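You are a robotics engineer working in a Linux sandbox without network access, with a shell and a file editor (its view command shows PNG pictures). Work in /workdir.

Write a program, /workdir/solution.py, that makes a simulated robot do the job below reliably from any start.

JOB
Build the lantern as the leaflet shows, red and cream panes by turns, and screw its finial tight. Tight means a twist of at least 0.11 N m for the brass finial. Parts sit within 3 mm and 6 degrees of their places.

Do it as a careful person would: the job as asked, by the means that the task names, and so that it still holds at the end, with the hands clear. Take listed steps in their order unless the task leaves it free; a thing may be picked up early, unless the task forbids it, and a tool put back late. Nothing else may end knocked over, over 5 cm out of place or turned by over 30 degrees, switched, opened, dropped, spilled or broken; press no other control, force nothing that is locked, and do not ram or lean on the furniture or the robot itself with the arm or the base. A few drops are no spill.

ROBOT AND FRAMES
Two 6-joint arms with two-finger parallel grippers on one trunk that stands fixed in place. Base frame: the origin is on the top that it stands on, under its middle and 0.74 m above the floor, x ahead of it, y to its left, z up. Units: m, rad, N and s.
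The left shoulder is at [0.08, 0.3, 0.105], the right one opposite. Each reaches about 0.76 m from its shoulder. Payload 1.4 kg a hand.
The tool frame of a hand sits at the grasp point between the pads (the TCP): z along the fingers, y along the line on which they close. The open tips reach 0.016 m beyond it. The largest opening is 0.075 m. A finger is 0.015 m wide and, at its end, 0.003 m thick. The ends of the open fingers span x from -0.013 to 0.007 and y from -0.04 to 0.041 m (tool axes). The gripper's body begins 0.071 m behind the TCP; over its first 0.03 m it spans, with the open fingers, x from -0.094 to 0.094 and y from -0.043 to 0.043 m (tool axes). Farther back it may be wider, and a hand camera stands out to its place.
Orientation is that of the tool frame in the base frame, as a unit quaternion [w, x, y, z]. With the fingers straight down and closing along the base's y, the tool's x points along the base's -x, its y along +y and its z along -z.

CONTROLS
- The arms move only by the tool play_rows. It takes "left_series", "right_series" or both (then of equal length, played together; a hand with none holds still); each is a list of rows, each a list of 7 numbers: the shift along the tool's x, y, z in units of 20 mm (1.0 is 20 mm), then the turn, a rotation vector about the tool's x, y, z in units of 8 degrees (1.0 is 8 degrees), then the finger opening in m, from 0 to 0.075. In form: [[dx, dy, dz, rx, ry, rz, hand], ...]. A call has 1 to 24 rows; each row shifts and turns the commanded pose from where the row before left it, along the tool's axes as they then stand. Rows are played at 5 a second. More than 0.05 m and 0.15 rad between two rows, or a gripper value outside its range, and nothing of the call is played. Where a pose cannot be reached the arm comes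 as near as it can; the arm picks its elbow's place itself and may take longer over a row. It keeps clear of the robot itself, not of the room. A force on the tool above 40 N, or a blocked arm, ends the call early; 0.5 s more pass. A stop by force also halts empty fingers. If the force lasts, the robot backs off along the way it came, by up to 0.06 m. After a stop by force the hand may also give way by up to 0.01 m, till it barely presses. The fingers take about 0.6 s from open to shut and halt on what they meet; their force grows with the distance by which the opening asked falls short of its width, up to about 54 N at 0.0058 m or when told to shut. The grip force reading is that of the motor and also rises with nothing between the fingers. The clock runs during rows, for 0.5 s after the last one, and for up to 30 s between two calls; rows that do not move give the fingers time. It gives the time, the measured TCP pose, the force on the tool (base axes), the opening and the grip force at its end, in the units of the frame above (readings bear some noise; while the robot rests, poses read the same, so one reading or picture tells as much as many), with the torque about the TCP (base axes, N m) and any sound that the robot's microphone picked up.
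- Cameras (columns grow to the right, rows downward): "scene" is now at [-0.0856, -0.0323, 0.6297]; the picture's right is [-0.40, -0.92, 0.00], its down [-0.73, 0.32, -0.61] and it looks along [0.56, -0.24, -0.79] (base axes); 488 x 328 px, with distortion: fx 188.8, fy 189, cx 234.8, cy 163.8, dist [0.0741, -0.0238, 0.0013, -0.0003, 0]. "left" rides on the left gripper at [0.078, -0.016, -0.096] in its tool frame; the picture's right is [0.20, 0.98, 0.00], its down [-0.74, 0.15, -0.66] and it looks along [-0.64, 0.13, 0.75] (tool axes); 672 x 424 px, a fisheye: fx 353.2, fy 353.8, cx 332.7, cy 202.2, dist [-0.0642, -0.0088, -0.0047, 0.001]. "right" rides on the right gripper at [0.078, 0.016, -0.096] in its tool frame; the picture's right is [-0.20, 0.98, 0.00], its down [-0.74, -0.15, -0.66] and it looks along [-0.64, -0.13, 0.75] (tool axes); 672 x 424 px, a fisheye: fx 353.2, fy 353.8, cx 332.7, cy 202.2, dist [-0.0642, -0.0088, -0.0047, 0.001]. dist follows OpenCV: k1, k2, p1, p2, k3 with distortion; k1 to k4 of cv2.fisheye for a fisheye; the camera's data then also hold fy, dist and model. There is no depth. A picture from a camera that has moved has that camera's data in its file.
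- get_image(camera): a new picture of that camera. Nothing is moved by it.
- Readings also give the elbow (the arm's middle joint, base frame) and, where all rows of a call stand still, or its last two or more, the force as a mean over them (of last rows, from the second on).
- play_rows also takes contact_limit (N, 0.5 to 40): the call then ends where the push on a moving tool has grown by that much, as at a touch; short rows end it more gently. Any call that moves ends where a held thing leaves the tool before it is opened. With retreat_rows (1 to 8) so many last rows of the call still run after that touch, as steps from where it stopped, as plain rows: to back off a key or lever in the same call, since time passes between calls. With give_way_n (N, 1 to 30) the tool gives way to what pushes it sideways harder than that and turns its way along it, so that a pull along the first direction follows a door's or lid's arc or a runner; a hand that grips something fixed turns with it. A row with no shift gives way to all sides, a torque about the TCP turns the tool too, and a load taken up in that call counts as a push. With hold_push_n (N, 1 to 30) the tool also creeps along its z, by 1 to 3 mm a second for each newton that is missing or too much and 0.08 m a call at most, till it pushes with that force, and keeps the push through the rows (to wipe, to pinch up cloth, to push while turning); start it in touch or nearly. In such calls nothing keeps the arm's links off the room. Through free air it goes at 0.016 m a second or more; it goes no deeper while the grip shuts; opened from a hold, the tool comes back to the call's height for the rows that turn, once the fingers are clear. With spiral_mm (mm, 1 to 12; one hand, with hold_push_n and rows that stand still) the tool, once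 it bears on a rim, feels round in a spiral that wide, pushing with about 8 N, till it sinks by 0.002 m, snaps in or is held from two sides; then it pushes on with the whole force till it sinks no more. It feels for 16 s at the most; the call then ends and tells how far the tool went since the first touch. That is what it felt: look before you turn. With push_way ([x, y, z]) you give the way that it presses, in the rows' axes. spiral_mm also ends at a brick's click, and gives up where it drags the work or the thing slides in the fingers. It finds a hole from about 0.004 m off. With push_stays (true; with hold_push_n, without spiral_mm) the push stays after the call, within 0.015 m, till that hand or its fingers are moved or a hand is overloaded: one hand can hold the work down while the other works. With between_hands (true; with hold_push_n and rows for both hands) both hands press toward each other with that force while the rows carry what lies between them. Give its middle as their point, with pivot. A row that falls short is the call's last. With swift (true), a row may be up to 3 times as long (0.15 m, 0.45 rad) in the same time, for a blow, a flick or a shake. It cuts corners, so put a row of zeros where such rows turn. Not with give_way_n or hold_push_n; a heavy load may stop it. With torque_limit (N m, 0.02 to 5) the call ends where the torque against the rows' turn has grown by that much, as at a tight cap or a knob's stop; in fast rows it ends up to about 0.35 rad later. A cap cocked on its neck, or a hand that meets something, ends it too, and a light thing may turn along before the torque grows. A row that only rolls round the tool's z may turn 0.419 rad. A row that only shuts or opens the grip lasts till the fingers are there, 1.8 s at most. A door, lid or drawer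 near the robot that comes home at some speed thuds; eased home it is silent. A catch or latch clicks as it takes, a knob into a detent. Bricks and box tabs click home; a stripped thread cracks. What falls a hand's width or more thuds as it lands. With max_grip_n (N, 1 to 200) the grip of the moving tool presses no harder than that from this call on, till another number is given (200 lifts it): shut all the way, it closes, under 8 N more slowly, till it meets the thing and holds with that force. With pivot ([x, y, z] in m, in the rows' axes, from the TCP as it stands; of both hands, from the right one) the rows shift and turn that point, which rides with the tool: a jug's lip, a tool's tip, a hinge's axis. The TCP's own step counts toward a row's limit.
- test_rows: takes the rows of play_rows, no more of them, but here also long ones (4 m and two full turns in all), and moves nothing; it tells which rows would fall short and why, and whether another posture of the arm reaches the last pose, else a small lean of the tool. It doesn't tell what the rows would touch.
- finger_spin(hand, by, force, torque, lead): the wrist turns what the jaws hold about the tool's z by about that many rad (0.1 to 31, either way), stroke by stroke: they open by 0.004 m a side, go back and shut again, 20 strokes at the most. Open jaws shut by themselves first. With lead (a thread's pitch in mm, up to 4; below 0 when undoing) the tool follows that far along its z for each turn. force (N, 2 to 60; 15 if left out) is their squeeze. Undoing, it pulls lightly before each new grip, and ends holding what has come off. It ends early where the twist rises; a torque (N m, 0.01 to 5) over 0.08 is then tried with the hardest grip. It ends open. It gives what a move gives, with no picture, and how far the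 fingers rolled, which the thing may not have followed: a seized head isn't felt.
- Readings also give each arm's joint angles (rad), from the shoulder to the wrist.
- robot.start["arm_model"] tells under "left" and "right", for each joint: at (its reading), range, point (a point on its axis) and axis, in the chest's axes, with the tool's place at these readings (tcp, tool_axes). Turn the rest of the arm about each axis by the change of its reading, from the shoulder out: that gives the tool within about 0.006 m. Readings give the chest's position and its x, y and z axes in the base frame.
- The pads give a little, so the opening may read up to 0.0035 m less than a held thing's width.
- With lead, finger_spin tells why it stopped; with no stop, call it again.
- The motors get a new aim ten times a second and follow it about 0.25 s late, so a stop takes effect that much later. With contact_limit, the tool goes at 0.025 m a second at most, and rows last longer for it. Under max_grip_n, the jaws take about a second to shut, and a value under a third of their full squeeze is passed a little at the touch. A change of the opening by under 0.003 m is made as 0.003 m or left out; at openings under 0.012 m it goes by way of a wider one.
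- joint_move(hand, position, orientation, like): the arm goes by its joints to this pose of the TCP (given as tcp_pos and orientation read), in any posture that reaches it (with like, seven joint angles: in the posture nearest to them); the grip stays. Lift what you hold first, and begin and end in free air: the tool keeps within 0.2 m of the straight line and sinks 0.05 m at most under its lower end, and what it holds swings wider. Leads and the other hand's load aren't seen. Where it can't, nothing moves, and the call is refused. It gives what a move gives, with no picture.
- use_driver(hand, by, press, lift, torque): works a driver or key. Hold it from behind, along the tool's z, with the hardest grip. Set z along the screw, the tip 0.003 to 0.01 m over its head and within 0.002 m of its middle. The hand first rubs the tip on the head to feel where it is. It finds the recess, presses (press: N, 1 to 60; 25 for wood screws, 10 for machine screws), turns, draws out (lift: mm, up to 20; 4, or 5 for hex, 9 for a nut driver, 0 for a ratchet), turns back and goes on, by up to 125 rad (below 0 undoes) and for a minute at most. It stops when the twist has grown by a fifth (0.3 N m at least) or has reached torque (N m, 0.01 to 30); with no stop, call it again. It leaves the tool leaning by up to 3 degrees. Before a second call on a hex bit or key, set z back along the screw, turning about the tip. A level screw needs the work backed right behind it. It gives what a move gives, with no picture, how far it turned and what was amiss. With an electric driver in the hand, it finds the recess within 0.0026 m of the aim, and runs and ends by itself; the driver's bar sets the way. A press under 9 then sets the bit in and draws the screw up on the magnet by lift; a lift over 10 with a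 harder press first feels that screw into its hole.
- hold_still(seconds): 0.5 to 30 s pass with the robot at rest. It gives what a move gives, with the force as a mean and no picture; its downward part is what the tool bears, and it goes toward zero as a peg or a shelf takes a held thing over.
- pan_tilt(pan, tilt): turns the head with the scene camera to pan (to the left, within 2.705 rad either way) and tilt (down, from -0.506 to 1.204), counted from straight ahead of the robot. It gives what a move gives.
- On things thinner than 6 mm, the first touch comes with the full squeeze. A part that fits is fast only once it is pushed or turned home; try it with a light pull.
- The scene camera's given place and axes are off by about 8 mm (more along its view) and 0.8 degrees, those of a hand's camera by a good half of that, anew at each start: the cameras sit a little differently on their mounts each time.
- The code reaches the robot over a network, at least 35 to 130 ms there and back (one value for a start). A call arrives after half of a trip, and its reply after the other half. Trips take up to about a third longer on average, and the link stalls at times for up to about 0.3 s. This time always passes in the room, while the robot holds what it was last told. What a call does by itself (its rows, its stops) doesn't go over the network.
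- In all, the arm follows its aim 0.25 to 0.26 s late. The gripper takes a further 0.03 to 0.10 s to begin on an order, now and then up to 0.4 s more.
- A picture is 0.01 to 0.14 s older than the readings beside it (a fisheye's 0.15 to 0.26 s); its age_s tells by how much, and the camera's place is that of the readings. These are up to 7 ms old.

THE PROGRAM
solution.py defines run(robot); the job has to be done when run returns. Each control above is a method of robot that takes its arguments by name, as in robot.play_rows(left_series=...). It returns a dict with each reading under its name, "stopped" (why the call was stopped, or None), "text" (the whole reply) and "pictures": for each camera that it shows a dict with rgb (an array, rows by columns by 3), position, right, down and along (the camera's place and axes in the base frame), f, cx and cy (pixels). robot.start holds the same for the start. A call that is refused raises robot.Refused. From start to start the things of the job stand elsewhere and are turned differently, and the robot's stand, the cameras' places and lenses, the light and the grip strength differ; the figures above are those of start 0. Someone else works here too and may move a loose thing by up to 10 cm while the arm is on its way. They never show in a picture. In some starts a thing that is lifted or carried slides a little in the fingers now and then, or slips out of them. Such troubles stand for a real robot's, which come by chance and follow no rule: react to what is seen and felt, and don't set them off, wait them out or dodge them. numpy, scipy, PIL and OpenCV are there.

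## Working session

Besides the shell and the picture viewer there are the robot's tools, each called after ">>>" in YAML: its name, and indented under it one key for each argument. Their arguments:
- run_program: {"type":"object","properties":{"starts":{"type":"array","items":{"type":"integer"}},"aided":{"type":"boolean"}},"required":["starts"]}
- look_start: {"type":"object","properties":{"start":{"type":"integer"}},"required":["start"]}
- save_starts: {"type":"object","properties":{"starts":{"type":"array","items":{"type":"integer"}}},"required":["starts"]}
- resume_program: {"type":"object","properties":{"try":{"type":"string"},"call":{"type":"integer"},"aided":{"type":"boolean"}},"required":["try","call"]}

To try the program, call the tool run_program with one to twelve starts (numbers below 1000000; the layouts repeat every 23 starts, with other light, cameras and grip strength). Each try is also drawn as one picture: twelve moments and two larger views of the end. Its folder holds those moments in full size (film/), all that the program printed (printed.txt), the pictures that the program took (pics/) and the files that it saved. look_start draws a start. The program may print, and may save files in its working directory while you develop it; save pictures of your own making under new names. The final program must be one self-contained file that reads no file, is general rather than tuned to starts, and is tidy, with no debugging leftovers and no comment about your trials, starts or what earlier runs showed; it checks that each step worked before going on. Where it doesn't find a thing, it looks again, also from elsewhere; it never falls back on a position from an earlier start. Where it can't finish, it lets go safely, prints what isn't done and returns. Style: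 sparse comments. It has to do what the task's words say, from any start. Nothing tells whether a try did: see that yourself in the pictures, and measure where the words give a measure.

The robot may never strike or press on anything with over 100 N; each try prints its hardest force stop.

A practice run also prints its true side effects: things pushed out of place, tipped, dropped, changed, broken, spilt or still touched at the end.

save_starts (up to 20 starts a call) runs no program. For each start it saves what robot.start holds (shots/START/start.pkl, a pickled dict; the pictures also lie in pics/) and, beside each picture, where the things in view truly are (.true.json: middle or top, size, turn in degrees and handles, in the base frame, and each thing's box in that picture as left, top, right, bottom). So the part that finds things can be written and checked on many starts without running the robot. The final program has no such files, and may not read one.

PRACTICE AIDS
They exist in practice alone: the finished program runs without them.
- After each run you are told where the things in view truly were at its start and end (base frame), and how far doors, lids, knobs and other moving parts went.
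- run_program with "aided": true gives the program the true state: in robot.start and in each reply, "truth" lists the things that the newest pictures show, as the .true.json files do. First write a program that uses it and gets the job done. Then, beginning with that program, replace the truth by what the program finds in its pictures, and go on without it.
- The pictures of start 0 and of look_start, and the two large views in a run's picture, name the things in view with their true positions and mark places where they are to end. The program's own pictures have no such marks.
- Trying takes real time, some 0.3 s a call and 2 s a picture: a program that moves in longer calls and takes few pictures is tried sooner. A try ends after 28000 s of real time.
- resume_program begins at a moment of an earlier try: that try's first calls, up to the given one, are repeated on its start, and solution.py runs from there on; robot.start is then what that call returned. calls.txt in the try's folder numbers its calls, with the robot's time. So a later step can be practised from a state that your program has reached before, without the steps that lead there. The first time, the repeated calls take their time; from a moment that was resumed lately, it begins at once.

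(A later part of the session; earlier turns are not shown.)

```bash
cd /workdir; cat src/e_find.py src/f_plan.py src/g_work.py
```

```text
# ---------------------------------------------------------------- finding the parts

def spot_base(pic):
    """Finds the base by the wood inside its ring, in a picture whose pose may be degrees off."""
    eye, best = pic.pose[:3, 3], None
    _, _, stats, centres = cv2.connectedComponentsWithStats(
        ((pic.tint("wood") > 0.9) & (pic.blind == 0)).astype(np.uint8), connectivity=4)
    for centre, (_, _, w, h, area) in zip(centres[1:], stats[1:]):
        p = pic.on_level(centre, RING_TOP)
        size = max(w, h) / pic.f[0] * length(p - eye)
        if not 0.027 < size < 0.052 or area < 0.65 * w * h or min(w, h) < 12:
            continue
        poses = [flat(0, 0, yaw) @ pose(-Z * RING_TOP) for yaw in np.arange(0, 60, 3) * DEG]
        poses = [shifted(t, eye + (p - eye) * k) for k in np.arange(0.85, 1.16, 0.025) for t in poses]
        scores = np.concatenate([sweep(pic, BASE, poses[k::20], 3.0) for k in range(20)])
        k = int(scores.argmax())
        guess = poses[k % 13 * 20 + k // 13]
        f = fit(pic, BASE, guess, [0.012] * 3 + [0.06] * 3, (8, 6, 5, 4, 3, 3, 2, 2, 1.5))
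        if f.seen > 150 and f.match > 0.6 and (best is None or f.match > best.match):
            best = f
    return best


def same_turn(t, like, period=60 * DEG):
    """The pose of a symmetric part, numbered the way that is nearest to another."""
    d = heading((inv(like) @ t)[:3, 0])
    return t @ flat(0, 0, wrap(d, period) - d)


def camera_on_hand(pics):
    """The camera's pose in the tool's axes, as the fingers in pictures of the open hand show it."""
    views = []
    for pic in pics:
        view = copy.copy(pic)
        view.pose, view.blind = inv(pic.tool) @ pic.pose, np.zeros_like(pic.blind)
        views.append(view)
    model = make_fingers(pics[0].width)
    steps = np.arange(-15, 15.1, 1.5) * MM
    poses = [pose(views[0].pose[:3, :3] @ (a, b, c)) for a in steps for b in steps for c in (-0.01, 0, 0.01)]
    start = poses[int(sum(sweep(v, model, poses, 3.0, around=np.eye(4)) for v in views).argmax())]
    f = fit(views, model, np.eye(4), [0.006] * 3 + [0.012] * 3, (8, 6, 5, 4, 3, 2, 2), start=start)
    return [inv(f.pose) @ views[0].pose] if f.match > 0.4 else []


class TableMap:
    """What pictures say about the materials at each place over the table."""
    STEP, LOW, SIZE = 0.003, np.array([-0.08, -0.8]), (260, 370)

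    def __init__(self, pics):
        self.pics, self.levels = pics, {}
        self.grid = np.stack(np.meshgrid(*map(np.arange, self.SIZE), indexing="ij"), -1) * self.STEP + self.LOW

    def level(self, tint, z):
        if (tint, z) not in self.levels:
            points = np.dstack([self.grid, np.full(self.SIZE, z)]).astype(np.float32)
            total, weight = np.zeros(self.SIZE), np.full(self.SIZE, 0.5)
            for pic in self.pics:
                uv = pic.project(points)
                w = pic.usable(uv) / (((points - pic.pose[:3, 3]) ** 2).sum(-1) + 0.02)
                total += w * pic.sample(uv, pic.tint(tint))
                weight += w
            self.levels[tint, z] = (total / weight).astype(np.float32)
        return self.levels[tint, z]

    def mean(self, image, offsets):
        """At each place, the image's mean over points that lie so far from it."""
        cells = np.rint(np.asarray(offsets)[:, :2] / self.STEP).astype(int)
        reach = np.abs(cells).max()
        kernel = np.zeros((2 * reach + 1,) * 2, np.float32)
        np.add.at(kernel, tuple((cells + reach).T), 1 / len(cells))
        return cv2.filter2D(image, -1, kernel, borderType=cv2.BORDER_CONSTANT)

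    def spot(self, tint, z, inner, outer):
        image = self.level(tint, z)
        return self.mean(image, hoops(0, inner)) - self.mean(image, hoops(outer, outer + 0.012))

    def peaks(self, score, count, spacing, taken=(), least=0.1):
        score = np.where(np.linalg.norm(self.grid - shoulder("right")[:2], axis=-1) < 0.55, score, -1)
        for place, radius in taken:
            score[np.linalg.norm(self.grid - place[:2], axis=-1) < radius] = -1
        for _ in range(count):
            cell = np.unravel_index(score.argmax(), score.shape)
            if score[cell] < least:
                return
            yield self.grid[cell], cell
            score[np.linalg.norm(self.grid - self.grid[cell], axis=-1) < spacing] = -1

    def pattern(self, layers, count):
        """The best flat poses for (image, points, weight) layers that are the same after a half turn."""
        yaws = np.arange(-90, 90, 3) * DEG
        scores = np.array([sum(w * self.mean(image, points @ rot(Z * yaw)[:2, :2].T) for image, points, w in layers)
                           for yaw in yaws])
        return [flat(*p, yaws[scores[(slice(None),) + cell].argmax()])
                for p, cell in self.peaks(scores.max(0), count, 0.02)]


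def hoops(inner, outer):
    return np.array([r * bearing(a)[:2] for r in np.linspace(inner, outer, 5)
                     for a in np.linspace(0, 2 * np.pi, 1 + int(r / 0.0006), endpoint=False)])


def clearest(pics, model, t, others, count):
    merit = [len(outline(p, model, t, others)) / (0.15 + length(p.pose[:3, 3] - t[:3, 3])) for p in pics]
    return [pics[k] for k in np.argsort(merit)[::-1][:count] if merit[k] > 0]


def confirm(pics, model, guesses, spread, others=(), least=40, views=3, reach=2):
    """Fits a model in the clearest pictures, each from the best of some guesses; the best fit comes first."""
    found, steps = [], np.arange(-reach, reach + 1) * 0.0027
    shifts = np.array([pose((x, y, 0)) for x in steps for y in steps])
    for pic in clearest(pics, model, guesses[0], others, views):
        scores = [sweep(pic, model, shifts @ t, 2.5, others) for t in guesses]
        k, n = np.unravel_index(np.argmax(scores), np.shape(scores))
        f = fit(pic, model, shifts[n] @ guesses[k], spread, (5, 4, 3, 3, 2, 2, 1.5), others)
        if f.seen >= least:
            found.append((pic, f))
    return sorted(found, key=lambda s: -s[1].match * min(1.0, s[1].seen / (2.0 * least)))


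def best_of(candidates, enough, least, views=2):
    """The first candidate that surely fits, or else the one that fits best."""
    best, most = None, least
    for found in candidates:
        merit = np.mean([f.match for _, f in found[:views]] + [least] * (len(found) < views))
        if found and merit > most:
            best, most = found[0][1].pose, merit
        if most > enough:
            break
    return best


ON_TABLE = np.r_[8 * MM, 8 * MM, 2 * MM, 0.5 * DEG, 0.5 * DEG, 5 * DEG]
ON_ITS_SIDE = np.r_[2 * MM, 8 * MM, 8 * MM, 12 * DEG, 1.5 * DEG, 1 * DEG]


def find_hexagon(table, model, others, taken):
    score = table.spot("wood", 0.02, 0.072, 0.105)
    return best_of((confirm(table.pics, model, [flat(*p, yaw * DEG) for yaw in range(0, 60, 4)], ON_TABLE, others, 100)
                    for p, _ in table.peaks(score, 6, 0.015, taken, 0.3)), 0.72, 0.55)


def find_candle(table, others, taken):
    score = table.spot("white", CANDLE_TOP, 0.017, 0.026) + table.spot("brass", 0.054, 0.004, 0.01)
    return best_of((confirm(table.pics, CANDLE, [flat(*p)], ON_TABLE, others, 35, reach=3)
                    for p, _ in table.peaks(score, 8, 0.02, taken)), 0.75, 0.55)


def lying(place, yaw, radius, middle):
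    """The pose of a round part on its side; its x points down."""
    return flat(*place[:2], yaw, radius) @ pose(r=rot(Y * 90 * DEG)) @ pose(-Z * middle)


def find_finial(table, others, taken):
    def poses(p):
        yield [lying(p, yaw * DEG, FINIAL_R, 0.014) for yaw in range(0, 360, 15)], ON_ITS_SIDE
        yield [flat(*p)], ON_TABLE

    score = table.spot("brass", 0.013, 0.009, 0.027)
    return best_of((confirm(table.pics, FINIAL, guesses, spread, others, 22, reach=5)
                    for p, _ in table.peaks(score, 10, 0.025, taken) for guesses, spread in poses(p)), 0.8, 0.62)


def find_post_rack(table):
    wood = sum(table.level("wood", z) for z in (0.06, 0.09, 0.12)) / 3
    layers = [(wood, np.vstack([t[:2, 3] + hoops(inner, outer) for t in POST_PLACES]), weight)
              for inner, outer, weight in ((0, 0.004, 1), (0.014, 0.022, -1))]
    return best_of((confirm(table.pics, POST_RACK, [t], ON_TABLE, (), 100) for t in table.pattern(layers, 4)), 0.6, 0.4)


def find_pane_rack(table):
    def bars(dx, ys):
        return np.array([t[:2, 3] + (x, y) for t in PANE_PLACES for x in dx for y in ys])

    across = np.linspace(-0.024, 0.024, 17)
    wood, top = sum(table.level("wood", z) for z in (0.06, 0.09, 0.12)) / 3, table.level("wood", 0.132)
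    layers = [(wood, bars([0], [-0.024, 0.024]), 1), (top, bars([0], across), 1),
              (top, bars([-0.02, 0.02], across), -1), (wood, bars([0], [-0.038, 0.038]), -1)]
    guesses = [t @ pose(X * dx) for t in table.pattern(layers, 1) for dx in (0, -0.045, 0.045)]
    return best_of((confirm(table.pics, PANE_RACK, [t], ON_TABLE, (), 100, 5) for t in guesses), 1.0, 0.3, 5)


def redness(pics, t, others):
    """How much of a pane's silk looks red."""
    shares = []
    for pic in pics:
        eye = apply(inv(t), pic.pose[:3, 3])
        points = apply(t, [[np.sign(eye[0]) * PANE[0] / 2, y, z] for y in (-0.012, 0, 0.012)
                           for z in np.linspace(0.03, 0.12, 10)])
        uv = pic.project(points)
        ok = pic.usable(uv) & ~hidden(points, pic.pose[:3, 3], others, 0.004)
        if abs(eye[0]) > 0.2 * length(eye - 0.1 * Z):
            shares += list(pic.sample(uv, pic.tint("red"))[ok])
    return float(np.mean(shares)) if len(shares) > 5 else np.nan


# ---------------------------------------------------------------- keeping clear

@functools.lru_cache(64)
def hand_balls(opening):
    """Balls (x, y, z, radius) that outline the hand, in the tool's axes."""
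    rows = []
    for s in (-1, 1):
        c = finger_corners(opening, s)
        for i in range(len(c)):
            count = 2 + int((FINGER_BACK - FINGER[i, 1]) / 0.014)
            rows += [strung(c[i, 0], c[i, 2], count), strung(c[i, 1], c[i, 3], count)]
            if i:
                rows += [strung(c[i - 1, k], c[i, k], n)[1:-1] for k, n in enumerate((3, 3, 6, 3))]
    rows += [strung((-0.084, y, -0.074), (0.002, y, -0.074), 5, 0.012) for y in np.linspace(-0.04, 0.04, 5)]
    rows += [strung((-0.01, 0, -0.1), (0.07, 0.016, -0.1), 5, 0.007), [[0.083, 0.016, -0.1, 0.019]],
             strung((-0.044, 0, -0.11), (-0.044, 0, -0.17), 3, 0.038)]
    return np.vstack(rows)


def beside(balls, a, b):
    """The least distance of balls from a line between two points."""
    t = np.clip((balls[:, :3] - a) @ (b - a) / length(b - a) ** 2, 0, 1)
    return float((np.linalg.norm(balls[:, :3] - a - np.outer(t, b - a), axis=1) - balls[:, 3]).min())


class Room:
    """Convex solids on the table, and what the hand carries."""

    def __init__(self, arm, solids, load=None, opening=None):
        solids = [np.array([[0, 0, 1.0, 0]])] + list(solids)
        self.arm, self.stand, self.planes = arm, stand_of(arm.errors), np.vstack(solids).astype(np.float32)
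        self.firsts = np.cumsum([0] + [len(s) for s in solids[:-1]])
        self.balls = hand_balls(round(arm.opening if opening is None else opening, 3))
        if load is not None:
            self.balls = np.vstack([self.balls, load])

    def gaps(self, balls, table=True):
        d = self.planes[:, :3] @ balls[:, :3].T.astype(np.float32) - self.planes[:, 3:]
        return np.maximum.reduceat(d, self.firsts)[0 if table else 1:].min(0) - balls[:, 3]

    def clearance(self, q):
        t, p, _ = chain(self.arm.side, self.arm.links(q))
        hand = moved_balls(self.balls, self.stand @ t)
        p = apply(self.stand, p)
        limbs = [strung(p[1], p[2], 8, 0.034)[2:], strung(p[2], p[3], 8, 0.036), strung(p[3], p[4], 3, 0.04)]
        own = min(beside(hand, p[1], p[2]), beside(hand, p[0] * [1, 1, 0], p[0] + 0.02 * Z)) - 0.046
        return min(float(self.gaps(np.vstack([hand] + limbs)).min()), own)

    def route(self, start, goal, margin=0.018):
        """Motor angles that lead from start to goal, or None."""
        ends = [(q, min(self.clearance(q), margin) - 0.002) for q in (start, goal)]

        def free(a, b):
            t, span = 0.0, apart(a, b)
            while t < 1:
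                q = a + (b - a) * t
                spare = self.clearance(q) - min([margin] + [c + 0.12 * apart(q, e) for e, c in ends])
                if spare < 0:
                    return False
                t += max(spare, 0.008) / (span + 1e-9)
            return True

        if free(start, goal):
            return [goal]
        rng = np.random.default_rng(0)
        trees = [[(start, None)], [(goal, None)]]
        for n in range(1200):
            q = self.sample(rng, start, goal, n)
            if q is None:
                continue
            joined = []
            for tree in trees:
                near = sorted(tree, key=lambda node: apart(node[0], q))[:3]
                parent = next((node for node in near if free(node[0], q)), None)
                if parent is not None:
                    tree.append((q, parent))
                    joined.append(tree[-1])
            if len(joined) == 2:
                return shortened(lineage(joined[0])[::-1] + lineage(joined[1])[1:], free)[1:]
        return None

    def sample(self, rng, start, goal, n):
        t = self.arm.tool_at(start + (goal - start) * np.clip(rng.uniform(-0.4, 1.4), 0, 1))
        wide = min(1.0, 0.3 + n / 100)
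        p = t[:3, 3] + wide * np.r_[rng.normal(0, 0.07, 2), rng.uniform(-0.02, 0.2)]
        t = pose(p, rot(bearing(bearing_from(self.arm.side, p) - 90 * DEG) * rng.uniform(-5, 45) * DEG * wide)
                 @ rot(Z * rng.normal(0, 0.6 * wide)) @ t[:3, :3])
        q, room = self.arm.motors(t)
        return q if room > 0.02 and self.clearance(q) > 0.004 else None


def apart(a, b):
    """At most how far any point of the hand moves between two sets of motor angles."""
    return length((a - b) * [0.5, 0.5, 0.5, 0.4, 0.35, 0.15])


def lineage(node):
    return [node[0]] + (lineage(node[1]) if node[1] is not None else [])


def shortened(path, free):
    for _ in range(2):
        path = [q for a, b in zip(path, path[1:]) for q in (a, (a + b) / 2)] + path[-1:]
        out, i = [path[0]], 0
        while i < len(path) - 1:
            i = next((k for k in range(len(path) - 1, i + 1, -1) if free(path[i], path[k])), i + 1)
            out.append(path[i])
        path = out
    return path


def views_of(arm, point, distances):
    """Tool poses from which the camera sees a point in the open part of its picture."""
    around = bearing_from(arm.side, point)
    ray = arm.mount()[:3, :3] @ unit([0, -0.22, 1])
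    for yaw, tilt, out, distance in itertools.product(range(-100, 101, 20), (-20, -5, 10, 25), (0, 10, 20), distances):
        r = rot(bearing(around - 90 * DEG) * out * DEG) @ hand_axes(around + yaw * DEG, tilt * DEG)
        yield pose(point - r @ (arm.mount()[:3, 3] + ray * distance), r)


# ---------------------------------------------------------------- the workplace

class Part:
    """A loose part with its pose, or one that sits on a host."""

    def __init__(self, name, model, t=None):
        self.name, self.model = name, model
        self.leave(t)

    def leave(self, t, host=None):
        self.place, self.host = t, host

    @property
    def pose(self):
        return self.place if self.host is None else self.host.pose @ self.place

    def solids(self):
        return [moved_solid(s, self.pose) for s in self.model.solids]


def level(t):
    return flat(t[0, 3], t[1, 3], heading(t[:3, 0]))


def reaching(side, radius, around, z, yaw=0, tilt=0, out=0):
    """A tool pose by its radius and bearing from the shoulder; angles in degrees."""
    p = shoulder(side) * [1, 1, 0] + bearing(around * DEG) * radius + z * Z
    return pose(p, rot(bearing((around - 90) * DEG) * out * DEG) @ hand_axes((around + yaw) * DEG, tilt * DEG))


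SURVEY = ([(0.15, a, 0.195, 0, 14) for a in (-50, -15, 20, 55)]
          + [(0.25, a, 0.205, -80, 0, 15) for a in (55, 20, -15)] + [(0.25, a, 0.205, 80, 0, 15) for a in (-15, -50, -85)]
          + [(0.36, a, 0.205, 80, 0, 20) for a in (-50, -20, 15)])
ROUGH = np.r_[[6 * MM] * 3, [1.2 * DEG] * 3]
WIDE = (8, 6, 5, 4, 3, 2, 2, 1.5)


class Workplace:
    """Knows where everything is, and moves the right hand among it."""

    def __init__(self, robot):
        self.robot, self.arm = robot, Arm(robot, "right")
        self.parts, self.fixed = [], []
        self.base = self.held = self.in_hand = None

    def solids(self, *without):
        return self.fixed + [s for p in self.parts if p.place is not None and p not in without
                             and self.held not in (p, p.host or p) for s in p.solids()]

    def covers(self, pic, *without):
        """The solids that may hide something in a picture."""
        carried = self.held is not None and self.held not in without
        return self.solids(*without) + ([moved_solid(s, pic.tool @ self.in_hand) for s in self.held.model.solids]
                                        if carried else [])

    def room(self, *without, opening=None):
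        load = None if self.held is None else moved_balls(self.held.model.balls, self.in_hand)
        return Room(self.arm, self.solids(*without), load, opening)

    def travel(self, tool):
        goal, spare = self.arm.motors(tool)
        room = self.room()
        path = spare > -0.005 and (room.route(self.arm.q, goal) or room.route(self.arm.q, goal, 0.009))
        if not path:
            raise Trouble("no free way for the hand")
        if not self.arm.follow([q for q in path for _ in range(2)][:-1]):
            raise Trouble("the hand was stopped on its way")

    def open_to(self, opening):
        """Sets the empty fingers, once nothing stands in their way."""
        rooms = [self.room(opening=o) for o in np.linspace(self.arm.opening, opening, 4)]
        for _ in range(5):
            if min(room.clearance(self.arm.q) for room in rooms) < min(0.005, rooms[0].clearance(self.arm.q)) - MM:
                self.arm.slide(eased(self.arm, shifted(self.arm.tool, Z * 0.015)), rest=0)
        self.arm.opening = opening

    def viewpoints(self, point, count, distances=(0.16, 0.2), without=()):
        """Free tool poses that show a point from different sides."""
        room, others, options, chosen = self.room(), self.solids(*without), [], []
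        for t in views_of(self.arm, point, distances):
            q, spare = self.arm.motors(t)
            eye = (t @ self.arm.mount())[:3, 3]
            if spare > 0.03 and room.clearance(q) > 0.02 and not hidden(point[None], eye, others, 0.004)[0]:
                options.append((t, q, unit(eye - point)))
        while options and len(chosen) < count:
            best = max(options, key=lambda o: min([length(o[2] - c[2]) for c in chosen] + [9])
                       - 0.1 * apart(o[1], self.arm.q))
            chosen.append(best)
            options = [o for o in options if length(o[2] - best[2]) > 0.15]
        return [t for t, _, _ in sorted(chosen, key=lambda c: c[1][5])]

    def pictures_of(self, point, count, distances=(0.16, 0.2), without=()):
        pics = []
        for t in self.viewpoints(point, count, distances, without):
            self.travel(t)
            pics.append(self.arm.picture())
        return pics

    def rise(self):
        """Takes both hands up from where they start, and the left one aside."""
        for arm in (Arm(self.robot, "left"), self.arm):
            p = arm.tool[:3, 3]
            around = bearing_from(arm.side, p) / DEG
            arm.slide(reaching(arm.side, radius_from(arm.side, p) - 0.02, around, 0.165, 0, 8), rest=0)
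            aside = 40 if arm.side == "left" else around
            arm.follow([arm.motors(reaching(arm.side, 0.24, aside, 0.225, 0, 19))[0]], rest=0)

    def sightings(self, pics, part, others=()):
        fits = [(p, fit(p, part.model, part.pose, ROUGH, WIDE, others)) for p in pics]
        return [(p, f) for p, f in fits if f.seen > 120 and f.match > 0.6]

    def survey(self):
        arm, pics = self.arm, []
        for view in SURVEY:
            arm.follow([arm.motors(reaching("right", *view))[0]])
            pics.append(arm.picture(18))
        fingers = camera_on_hand(pics[:6])
        if fingers:
            arm.errors[MOUNT] = gap(CAMERA["right"], fingers[0])

        def adjust(parts, sightings):
            for part, t in zip(parts, calibrate(arm, sightings, fingers)):
                part.leave(t)
            for p in pics:
                arm.place(p)

        for pic in pics:
            arm.place(pic, 8)
        seen = [(p, f) for p in pics for f in [spot_base(p)] if f]
        self.base = Part("base", BASE, None)
        adjust([self.base], [seen])
        adjust([self.base], [self.sightings(pics, self.base)])
        self.parts = [self.base]
        table = TableMap(pics)
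        self.list_racks(table)
        self.roof = Part("roof", ROOF, find_hexagon(table, ROOF, self.solids(), [(self.base.pose[:3, 3], 0.14)]))
        self.candle = Part("candle", CANDLE, find_candle(table, self.solids(), []))
        self.finial = Part("finial", FINIAL, find_finial(table, self.solids(), [(self.base.pose[:3, 3], 0.09)]))
        self.parts += [self.roof, self.candle, self.finial]
        pics += self.pictures_of(apply(self.base.pose, 0.025 * Z), 5, (0.19,), [self.base])
        for _ in range(2):
            adjust([self.base, self.roof], [self.sightings(pics, p, self.solids(p)) for p in (self.base, self.roof)])
        self.fixed, self.parts = [], [self.base, self.roof, self.candle, self.finial]
        self.list_racks(TableMap(pics))
        self.pics = pics

    def list_racks(self, table):
        posts, panes = level(find_post_rack(table)), level(find_pane_rack(table))
        self.posts = [Part("post", POST, posts @ t) for t in POST_PLACES]
        self.panes = [Part("pane", RED, panes @ t) for t in PANE_PLACES]
        self.parts += self.posts + self.panes
        reds = [redness(table.pics, p.pose, self.solids(p)) for p in self.panes]
        for k in np.argsort(reds)[:3]:
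            self.panes[k].model = CREAM
        far = max(p.pose[0, 3] for p in self.panes)
        self.fixed = [moved_solid(POST_RACK.solids[-1], posts), moved_solid(PANE_RACK.solids[-1], panes),
                      box_solid((0, -1, -0.1), (0.3, 1, 0.5), pose((far + 0.062, 0, 0), rot(Y * 15 * DEG))),
                      box_solid((0.12, posts[1, 3] + 0.1, 0), (1, 1, 0.07)),
                      box_solid((-0.075, -0.045, 0), (0.015, 0.045, 0.7)), box_solid((0, 0.21, 0), (0.4, 1, 0.6))]
```

```bash
cd /workdir; cat src/a_geom.py src/c_models.py; cat dev/trace.py dev/p2.py dev/hooks.py; cat tools/build.sh
```

```text
"""Builds the table lantern: candle, six posts, red panes, cream panes, roof, finial.

The right hand does the work. Every part is placed by fitting a model of it to
pictures, since the arm's own readings are off by several millimetres and degrees.
"""
import copy
import functools
import itertools

import cv2
import numpy as np
from scipy.optimize import least_squares
from scipy.spatial.transform import Rotation

MM = 1e-3
DEG = np.pi / 180
X, Y, Z = np.eye(3)


# ---------------------------------------------------------------- rigid motions

def unit(v):
    v = np.asarray(v, float)
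    return v / (np.linalg.norm(v, axis=-1, keepdims=True) + 1e-15)


def length(v):
    return float(np.linalg.norm(v))


def skew(v):
    return np.array([[0, -v[2], v[1]], [v[2], 0, -v[0]], [-v[1], v[0], 0.0]])


def rot(v):
    a = length(v)
    if a < 1e-12:
        return np.eye(3)
    k = skew(np.asarray(v) / a)
    return np.eye(3) + np.sin(a) * k + (1 - np.cos(a)) * k @ k


def rotvec(r):
    return Rotation.from_matrix(r[:3, :3]).as_rotvec()


def pose(p=(0, 0, 0), r=None):
    t = np.eye(4)
    t[:3, 3] = p
    if r is not None:
        t[:3, :3] = r
    return t


def flat(x, y, yaw=0.0, z=0.0):
    return pose((x, y, z), rot(Z * yaw))


def inv(t):
    return pose(-t[:3, :3].T @ t[:3, 3], t[:3, :3].T)


def apply(t, points):
    return np.asarray(points) @ t[:3, :3].T + t[:3, 3]


def shifted(t, d):
    return pose(d) @ t


def nudged(t, d):
    """The pose shifted by d[:3] and turned by d[3:], in its own axes."""
    return t @ pose(d[:3], rot(d[3:]))


def gap(a, b):
    """The nudge that takes pose a to pose b."""
    d = inv(a) @ b
    return np.r_[d[:3, 3], rotvec(d)]


def turned(t, v, about):
    return pose(about) @ pose(r=rot(v)) @ pose(-np.asarray(about)) @ t


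def swing(a, b):
    """The smallest turn that takes direction a to direction b."""
    axis = np.cross(a, b)
    return unit(axis) * np.arctan2(length(axis), np.dot(a, b))


def wrap(a, period=2 * np.pi):
    return (a + period / 2) % period - period / 2


def heading(v):
    return float(np.arctan2(v[1], v[0]))


def bearing(a):
    return np.array([np.cos(a), np.sin(a), 0.0])


def lean(t):
    return float(np.arccos(np.clip(t[2, 2], -1, 1)))


def hand_axes(yaw, tilt=0.0):
    """Fingers down, then tilted towards the heading yaw; the camera is behind."""
    return rot(Z * yaw) @ rot(-Y * tilt) @ np.diag([-1.0, 1.0, -1.0])


# ---------------------------------------------------------------- arm kinematics

JOINT_RANGE = np.array([[-2.583, 3.019], [-1.536, 2.059], [0.035, 3.054],
                        [-1.536, 1.536], [0.035, 3.107], [-2.059, 2.059]])
SIGN = {"right": 1.0, "left": -1.0}
UPPER_ARM, FOREARM, WRIST = 0.264, np.array([-0.06, 0.0, 0.245]), 0.074
HAND = np.array([0.044, 0.0, 0.1663])


def shoulder(side):
    return np.array([0.06, -0.3 * SIGN[side], 0.105])


def chain(side, q):
    """The tool's pose, a point on each joint's axis, and the axes."""
    s = SIGN[side]
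    r1 = rot(Z * s * q[0])
    p1 = shoulder(side)
    p2 = p1 + r1[:, 0] * 0.02
    p3 = p2 + r1 @ rot(Y * q[1])[:, 2] * UPPER_ARM
    p4 = p3 + r1 @ rot(Y * (q[1] + q[2])) @ FOREARM
    r4 = r1 @ rot(Y * (q[1] + q[2] + q[3]))
    p5 = p4 + r4[:, 2] * WRIST
    r6 = r4 @ rot(X * s * (q[4] - np.pi / 2)) @ rot(Z * s * q[5])
    axes = np.array([s * Z, r1[:, 1], r1[:, 1], r1[:, 1], s * r4[:, 0], s * r6[:, 2]])
    return pose(p5 + r6 @ HAND, r6), np.array([p1, p2, p3, p4, p5, p5]), axes


def forward(side, q):
    return chain(side, q)[0]


def inverse(side, t):
    """Joint angles for a tool pose, and how far they stay within their ranges."""
    s = SIGN[side]
    w = t[:3, 3] - t[:3, :3] @ HAND - shoulder(side)
    a = heading(w)
    m = rot(-Z * a) @ t[:3, :3]
    sway = np.arcsin(np.clip(m[1, 2], -1, 1))
    pitch = np.arctan2(m[0, 2], m[2, 2]) % (2 * np.pi)
    roll = heading(((rot(Y * pitch) @ rot(-X * sway)).T @ m)[:, 0])
    u = np.hypot(w[0], w[1]) - 0.02 - WRIST * np.sin(pitch)
    v = w[2] - WRIST * np.cos(pitch)
    fore = length(FOREARM)
    c = (u * u + v * v - UPPER_ARM ** 2 - fore ** 2) / (2 * UPPER_ARM * fore)
    bend = np.arccos(np.clip(c, -1, 1))
    q2 = np.arctan2(u, v) - np.arctan2(fore * np.sin(bend), UPPER_ARM + fore * np.cos(bend))
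    q3 = bend + np.arctan2(-FOREARM[0], FOREARM[2])
    q = np.array([s * a, q2, q3, pitch - q2 - q3, np.pi / 2 - s * sway, s * roll])
    room = min((q - JOINT_RANGE[:, 0]).min(), (JOINT_RANGE[:, 1] - q).min(), 2 * (0.96 - c))
    return q, room


def bearing_from(side, p):
    return heading(np.asarray(p)[:2] - shoulder(side)[:2])


def radius_from(side, p):
    return length(np.asarray(p)[:2] - shoulder(side)[:2])


# ---------------------------------------------------------------- the parts

BASE_R, SOCKET_R, SOCKET_TOP, FLOOR, RING_TOP = 0.0919, 0.072, 0.031, 0.019, 0.028
SLOT_R = SOCKET_R * np.cos(30 * DEG)
POST_LENGTH, CANDLE_TOP, FINIAL_R = 0.146, 0.0455, 0.0125
ROOF_Z, HUB_R, HUB_TOP, STUD_TOP = 0.153, 0.0148, 0.058, 0.068
PANE = np.array([0.005, 0.052, 0.132])


def socket_place(k):
    return flat(0, 0, k * 60 * DEG) @ pose((SOCKET_R, 0, FLOOR))


def slot_place(k):
    """x points outwards, through the pane."""
    return flat(0, 0, (k * 60 + 30) * DEG) @ pose((SLOT_R, 0, FLOOR))


def corners(r, count):
    return np.array([r * bearing(2 * np.pi * k / count)[:2] for k in range(count)])


def hexagon_balls(r, z, radius):
    c = np.c_[corners(r, 6), np.full(6, z)]
    return np.vstack([strung(c[k - 1], c[k], 2 + int(r / 0.012), radius)[1:] for k in range(6)])


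def make_base():
    m = Model()
    m.balls = np.vstack([hexagon_balls(BASE_R - 0.003, 0.004, 0.004), hexagon_balls(0.079, 0.022, 0.007)])
    m.circle((0, 0, RING_TOP), 0.0192, TO_BRASS, 36, RING)
    m.circle((0, 0, RING_TOP), 0.0231, -TO_BRASS, 36, RING)
    m.prism((0, 0), BASE_R, 0, BASE_R, 0.007, 6)
    m.prism((0, 0), 0.086, 0, 0.086, FLOOR, 6)
    for k in range(6):
        c = socket_place(k)[:3, 3] * [1, 1, 0]
        m.circle(c + SOCKET_TOP * Z, 0.0040, BRIGHTER, 12, HOLE)
        m.circle(c + SOCKET_TOP * Z, 0.009, ANY, 14)
        m.prism(c, 0.009, 0, 0.009, SOCKET_TOP)
        t = slot_place(k)
        top = SOCKET_TOP - FLOOR - 0.0002
        for s in (-1, 1):
            ends = np.array([[0, -0.025, top], [0, 0.025, top]])
            m.line(*apply(t, ends + X * s * 0.003), t[:3, 0] * s, BRIGHTER, 7)
            m.line(*apply(t, ends + X * s * 0.00625), t[:3, 0] * s, ANY, 6)
            m.box((s * 0.0046 - 0.0016, -0.027, 0), (s * 0.0046 + 0.0016, 0.027, top), t)
        a, b = bearing(k * 60 * DEG), bearing((k + 1) * 60 * DEG)
        for r, z, step in ((BASE_R, 0.0008, GREENER), (BASE_R, 0.007, ANY), (0.0865, FLOOR, ANY)):
            m.line(a * r + z * Z, b * r + z * Z, t[:3, 0] - (z < 0.001) * Z, step, 8)
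    return m


# A finger in the tool's axes: z, then the x of its slanted edge and its thickness.
FINGER = np.array([[0.016, -0.005, 0.0027], [0.007, -0.0115, 0.0047], [-0.0105, -0.028, 0.008],
                   [-0.023, -0.040, 0.013], [-0.036, -0.062, 0.019], [-0.056, -0.094, 0.027],
                   [-0.066, -0.094, 0.027]])
FINGER_BACK = 0.007


def finger_corners(opening, s):
    return np.array([[[x, s * (opening / 2 + y), z] for x in (FINGER_BACK, edge) for y in (0, thick)]
                     for z, edge, thick in FINGER])


def blind_out_hand(pic, tool, opening, margin):
    """Marks the pixels that the hand itself covers."""
    parts = [np.array([[x, y, -0.06] for x in np.linspace(-0.094, 0.012, 6) for y in np.linspace(-0.07, 0.07, 9)]
                      + [[0.012, y, -0.1] for y in np.linspace(-0.07, 0.07, 9)])]
    for s in (-1, 1):
        c = finger_corners(opening, s)
        parts += [np.vstack(pair) for pair in zip(c, c[1:])]
    pic.blind[:] = 0
    for points in parts:
        cv2.fillConvexPoly(pic.blind, cv2.convexHull(np.rint(pic.project(apply(tool, points))).astype(np.int32)), 1)
    pic.blind = cv2.dilate(pic.blind, cv2.getStructuringElement(cv2.MORPH_ELLIPSE, (2 * margin + 1,) * 2))


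def make_fingers(opening):
    m = Model()
    for s in (-1, 1):
        c = finger_corners(opening, s)
        for i, count in ((0, 5), (1, 8), (2, 5), (3, 5)):
            m.line(c[i, 1], c[i + 1, 1], s * Y, ANY, count)
        m.line(c[0, 0], c[0, 1], Z, ANY, 3)
        for i, count in ((0, 4), (1, 8)):
            m.line(c[i, 2], c[i + 1, 2], -s * Y, ANY, count)
    return m


def make_post():
    m = Model()
    half = [(1.75, 0), (3.85, 4), (3.85, 12), (6.3, 12)]
    m.lathe(half + [(r, 146 - z) for r, z in half[::-1]], GREENER, 0.005)
    for end, s, tag in ((0.0, 1, FOOT), (POST_LENGTH, -1, HEAD)):
        m.circle((0, 0, end + s * 0.0174), 0.00645, -TO_BRASS, 20, tag, -s * Z)
        m.circle((0, 0, end + s * 0.02075), 0.00645, -TO_BRASS, 20, tag, s * Z)
    m.balls = np.vstack([strung(0.018 * Z, 0.128 * Z, 14, 0.0065), strung(0.004 * Z, 0.142 * Z, 24, 0.004)])
    return m


def make_pane(to_silk=None):
    m = Model()
    x, y, z, frame = PANE[0] / 2, PANE[1] / 2, PANE[2], 0.004
    m.box((-x, -y, 0), (x, y, z))
    for s, w in itertools.product((-1, 1), repeat=2):
        end = z * (w > 0)
        m.crease((s * x, w * y, 0), (s * x, w * y, z), s * X, w * Y, GREENER, 16)
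        m.crease((s * x, -y, end), (s * x, y, end), s * X, w * Z, GREENER, 10)
        m.crease((-x, s * y, end), (x, s * y, end), s * Y, w * Z, GREENER, 4)
        if to_silk is not None:
            inner, end = y - frame, end - w * frame
            m.line((s * x, w * inner, frame), (s * x, w * inner, z - frame), -w * Y, to_silk, 16, SILK)
            m.line((s * x, -inner, end), (s * x, inner, end), -w * Z, to_silk, 10, SILK)
    m.balls = np.vstack([strung((0, w, x), (0, w, z - x), 13, x) for w in np.linspace(x - y, y - x, 6)])
    return m


def make_candle():
    m = Model()
    m.lathe([(19, 0), (19, CANDLE_TOP / MM)], ANY, 0.005)
    m.circle((0, 0, CANDLE_TOP), 0.019, -Z, 36, RING)
    m.round(0.0043, 0.0523, 0.001, 0.066, BLUER, 4, PIN)
    m.rim(0.0043, 0.0523, (1, -0.4), (1, 0.25), BLUER, 12, PIN)
    m.prism((0, 0), 0.0035, CANDLE_TOP, 0.002, 0.066, 6)
    m.balls = np.vstack([strung((*p, 0.002), (*p, CANDLE_TOP - 0.002), 4, 0.002) for p in corners(0.017, 12)]
                        + [[0, 0, 0.06, 0.006]])
    return m


def make_roof():
    m = Model()
    under, eave = 0.013, 0.017
    ribs = [(0.024, 0.037), (0.0483, 0.0259), (0.085, 0.0187)]
    m.prism((0, 0), BASE_R, under, BASE_R, eave, 6)
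    m.prism((0, 0), BASE_R - 0.001, eave, 0.0483, 0.025, 6)
    m.prism((0, 0), 0.0483, 0.025, 0.024, 0.036, 6)
    m.prism((0, 0), HUB_R, under, HUB_R, HUB_TOP, 16)
    m.prism((0, 0), 0.0017, HUB_TOP, 0.0017, STUD_TOP, 6)
    m.circle((0, 0, HUB_TOP), HUB_R, ANY, 28, RING)
    m.circle((0, 0, 0.0361), HUB_R, BRIGHTER, 20)
    m.round(HUB_R, 0.0361, HUB_R, HUB_TOP, BRIGHTER, 5)
    m.round(0.0021, HUB_TOP, 0.0021, STUD_TOP, -TO_BRASS, 4, PIN)
    for k in range(6):
        a, b, out = bearing(k * 60 * DEG), bearing((k + 1) * 60 * DEG), bearing((k * 60 + 30) * DEG)
        for (r0, z0), (r1, z1) in zip(ribs, ribs[1:]):
            m.rod(a * r0 + z0 * Z, a * r1 + z1 * Z, 0.00086, -TO_BRASS, 6, RIB)
        m.crease(a * BASE_R + eave * Z, b * BASE_R + eave * Z, out, Z + 0.2 * out, GREENER, 12)
        m.crease(a * BASE_R + under * Z, b * BASE_R + under * Z, out, -Z, GREENER, 12)
        m.prism(a * SOCKET_R, 0.009, 0, 0.009, under, 6)
    m.balls = np.vstack([hexagon_balls(BASE_R - 0.002, 0.015, 0.003), hexagon_balls(SOCKET_R + 0.002, 0.007, 0.007),
                         hexagon_balls(0.05, 0.02, 0.007), hexagon_balls(0.025, 0.025, 0.012)])
    return m


def make_finial():
    m = Model()
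    m.lathe([(12.7, 0), (12.7, 12), (9, 12), (11.6, 17.5), (11.9, 20.5), (6, 27.5), (7.2, 31.2), (0.5, 41.5)], BLUER, 0.003)
    m.circle((0, 0, 0), 0.0031, BRIGHTER, 10, HOLE)
    m.balls = np.array([(*p, 0.002, 0.002) for p in corners(0.0107, 10)] + [(0, 0, 0.02, 0.012), (0, 0, 0.035, 0.006)])
    return m


def make_rack(model, places, half):
    m = Model()
    for t in places:
        m.include(model, t)
    m.box(np.multiply(half, [-1, -1, 0]), half)
    return m


BASE, POST, CANDLE, ROOF, FINIAL = make_base(), make_post(), make_candle(), make_roof(), make_finial()
RED, CREAM = make_pane(REDDER), make_pane(GREENER)
POST_PLACES = [pose((x, y, 0.002)) for x in (-0.023, 0.023) for y in (-0.046, 0, 0.046)]
PANE_PLACES = [pose(((k - 2.5) * 0.045, 0, 0.003)) for k in range(6)]
POST_RACK = make_rack(POST, POST_PLACES, (0.039, 0.065, 0.014))
PANE_RACK = make_rack(make_pane(), PANE_PLACES, (0.128, 0.036, 0.015))
import traceback
OUT=open('trace.txt','w')
def say(*a): print(*a,file=OUT); OUT.flush()
CALLS=[0]
class Counted:
    def __init__(s,r): s.r=r; s.start=r.start; s.Refused=r.Refused
    def __getattr__(s,n):
        f=getattr(s.r,n)
        def g(**k):
            o=f(**k); CALLS[0]+=1; return o
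        return g
MID={'base':.016,'candle':.032,'post':.073,'pane':.065,'roof':.034,'finial':.0205}
def truth_of(a,name,near,within=.06):
    c=[t for t in (getattr(a,'truth',None) or []) if t['name'].endswith(name) and length(np.array(t['centre'])-near)<within]
    return min(c,key=lambda t:length(np.array(t['centre'])-near)) if c else None
def tcheck(w,part,t):
    p=apply(t,Z*MID[part.name]); u=truth_of(w.arm,part.name,p)
    if not u: return 'no truth'
    return 'true-est %s tilt %s/%.1f'%(mm(np.array(u['centre'])-p-OFF[0]),u['tilt'],lean(t)/DEG)
OFF=[np.zeros(3)]
LAST=[None]
_fit2=fit
def fit(*a,**k):
    LAST[0]=_fit2(*a,**k); return LAST[0]
def wrap_method(cls,name,before=None,after=None):
    f=getattr(cls,name)
    def g(self,*a,**k):
        b=before(self,*a,**k) if before else None
        try: r=f(self,*a,**k)
        except Trouble as e:
            if after:
                try: after(self,b,e,*a,**k)
                except Exception: pass
            raise
        if after: after(self,b,r,*a,**k)
        return r
    setattr(cls,name,g)
lf=lambda:'%.2f/%d'%(LAST[0].match,LAST[0].seen)
now=lambda a:'t%.0f c%d'%(a.reply['time_s'],CALLS[0])
def _take(w,part,g):
    NAME[0]='take '+part.name; say('TAKE',part.name,mm(part.pose[:2,3]),'tilt %d h %.3f'%(round(np.arccos(-g[2,2])/DEG),g[2,3]),now(w.arm))
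wrap_method(Hand,'take',_take,lambda w,b,r,*a:say('  taken',r or '',w.arm.width,w.arm.reply['right_grip_force']))
wrap_method(Hand,'see',lambda w,p:p.pose,lambda w,b,r,p:say('  see',len(LOG)-1,six(gap(b,LAST[0].pose)),lf(),tcheck(w,p,LAST[0].pose)))
def _sl(w,b,r,pic):
    u=truth_of(w.arm,'lantern base',w.base.pose[:3,3],.2)
    d=np.array(u['centre'])-apply(w.base.pose,Z*.016) if u else None
    if u and length(d)<.008: OFF[0]=d
    say('  lantern',pic.index,six(gap(b,LAST[0].pose)),lf(),'true-est',mm(d) if u else None)
wrap_method(Hand,'see_lantern',lambda w,p:w.base.pose,_sl)
wrap_method(Hand,'see_held',lambda w,p,*a:w.in_hand,lambda w,b,r,pic,*a:say('  held',pic.index,six(gap(pic.tool@b,LAST[0].pose)),lf(),'used' if b is not w.in_hand else 'kept',tcheck(w,w.held,pic.tool@w.in_hand)))
CUR={}
def _put(w,seat): NAME[0]='put '+w.held.name; CUR.update(w=w,seat=seat,part=w.held); say(' PUT',now(w.arm))
wrap_method(Hand,'put',_put,lambda w,b,r,seat:say('  DONE',r or '',tcheck(w,CUR['part'],w.base.pose@seat)))
def _steer(a,b,r,tip,goal,*x,**k):
    if not r: say('  steer failed',mm(goal-apply(a.tool,tip)),(a.q/DEG).round(),now(a))
wrap_method(Arm,'steer',None,_steer)
def _rel(a,tip):
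    w=CUR['w']; c=unit(a.tool[:3,1]*[1,1,0]); return mm(np.array([c,np.cross(Z,c),Z])@(apply(a.tool,tip)-(w.base.pose@CUR['seat'])[:3,3]))
def _lower(a,b,r,tip,h):
    if b is not None: say('  lower',b,'->',_rel(a,tip),r,'F',a.force[2],now(a))
wrap_method(Arm,'lower',lambda a,tip,h:_rel(a,tip) if NAME[0].startswith('put') else None,_lower)
def save(w,fn):
    pickle.dump(dict(errors=w.arm.errors,slack=w.arm.slack,opening=w.arm.opening,fixed=w.fixed,off=OFF[0],held=w.parts.index(w.held) if w.held else None,in_hand=w.in_hand,
        parts=[(p.name,next(n for n,v in globals().items() if v is p.model),p.place,w.parts.index(p.host) if p.host else None) for p in w.parts]),open(fn,'wb'))
def restore(w,fn):
    d=pickle.load(open(fn,'rb')); w.arm.errors,w.arm.slack,w.arm.opening,w.fixed,OFF[0],w.in_hand=d['errors'],d['slack'],d['opening'],d['fixed'],d['off'],d['in_hand']
    w.parts=[Part(n,globals()[m],t) for n,m,t,h in d['parts']]
    for p,(n,m,t,h) in zip(w.parts,d['parts']): p.host=None if h is None else w.parts[h]
    one=lambda n:[p for p in w.parts if p.name==n]
    w.base,w.roof,w.candle,w.finial=(one(n)[0] for n in('base','roof','candle','finial')); w.posts,w.panes=one('post'),one('pane')
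    w.held=None if d['held'] is None else w.parts[d['held']]; CALLS[0]=int(fn.split('_c')[-1].split('.')[0])
def probe(robot):
    robot=Counted(robot); w=Builder(robot); NAME[0]='survey'; done=0
    try:
        w.rise(); w.survey()
        for step,*args in w.steps():
            save(w,'state_c%d.pkl'%CALLS[0]); step(*args); done+=1
        save(w,'state_c%d.pkl'%CALLS[0])
    except Exception as e:
        print('TROUBLE after',done,NAME[0],repr(e)); say(traceback.format_exc()); scene(robot); w.arm.picture()
    print('steps',done,now(w.arm))


# ================================================================ development only
import pickle, time
np.set_printoptions(precision=4, suppress=True, linewidth=190)
LOG = []
REC = []
NAME = ['']
VERB = [True]
def tr(items, name): return [t for t in items if name in t['name']]
def dump():
    pickle.dump(LOG, open('log.pkl', 'wb')); pickle.dump(REC, open('rec.pkl', 'wb'))
def _picture(self, margin=4):
    r = self.robot.get_image(camera=self.side); d = dict(r['pictures'][self.side])
    d.update(name=NAME[0], cam=self.side, truth=r.get('truth'), q=self.q, slack=self.slack, g=self.width, errors=self.errors.copy(), time=self.reply['time_s'], rec=len(REC), fits=[])
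    LOG.append(d); self.truth = r.get('truth')
    pic = Picture(d); pic.q, pic.slack, pic.width = self.q, self.slack, self.width; pic.index = len(LOG) - 1
    self.place(pic, margin); return pic
Arm.picture = _picture
def scene(robot):
    r = robot.get_image(camera='scene'); d = dict(r['pictures']['scene']); d.update(name=NAME[0], cam='scene', truth=r.get('truth'), fits=[]); LOG.append(d); return r.get('truth')
_fit = fit
def fit(pics, model, guess, spread, *a, **k):
    f = _fit(pics, model, guess, spread, *a, **k)
    if NAME[0] != 'survey' and hasattr(pics, 'index') and not isinstance(pics, (list, tuple)):
        name = next((n for n, v in globals().items() if v is model), '?')
        LOG[pics.index]['fits'].append(dict(model=name, guess=guess, spread=spread, pose=f.pose, match=f.match, seen=f.seen, marks=f.marks[:, :3].astype(np.float32), hits=f.hits))
    return f
_read = Arm.read
def _logread(self, reply):
    _read(self, reply)
    extra = [l for l in reply['text'].split('\n') if l and not l.startswith(('time_s', 'left_', 'right_', 'chest', 'head pan', 'right joints allow', 'left joints allow'))]
    REC.append(dict(name=NAME[0], side=self.side, t=reply['time_s'], q=self.q, aim=getattr(self, 'aim', None), f=self.force, T=self.torque, g=self.width, gf=reply[self.side + '_grip_force'], tool=self.tool, extra=extra))
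    if VERB[0] and len(REC) > 2 and (extra or reply.get('stopped')): print('   [%s %.1f]' % (NAME[0], reply['time_s']), reply.get('stopped'), *extra)
Arm.read = _logread
def mm(v): return np.round(np.asarray(v) / MM, 1)
def six(d): return np.round(np.asarray(d) / np.r_[[MM] * 3, [DEG] * 3], 1)
def show(a, tag=''):
    t = a.tool
    print(tag, 't', a.reply['time_s'], 'p', mm(t[:3, 3]), 'aim-q', None if a.aim is None else np.round((a.aim - a.q) / DEG, 1), 'F', a.force, 'T', a.torque, 'g', a.width, a.reply[a.side + '_grip_force'])
def run(robot):
    try: probe(robot)
    finally: dump()
#!/bin/bash
cd /workdir
if [ -z "$1" ]; then cat src/[a-z]_*.py > solution.py; else cat src/[a-y]_*.py dev/hooks.py "${@/#/dev/}" > solution.py; fi
python3 -m py_compile solution.py
```

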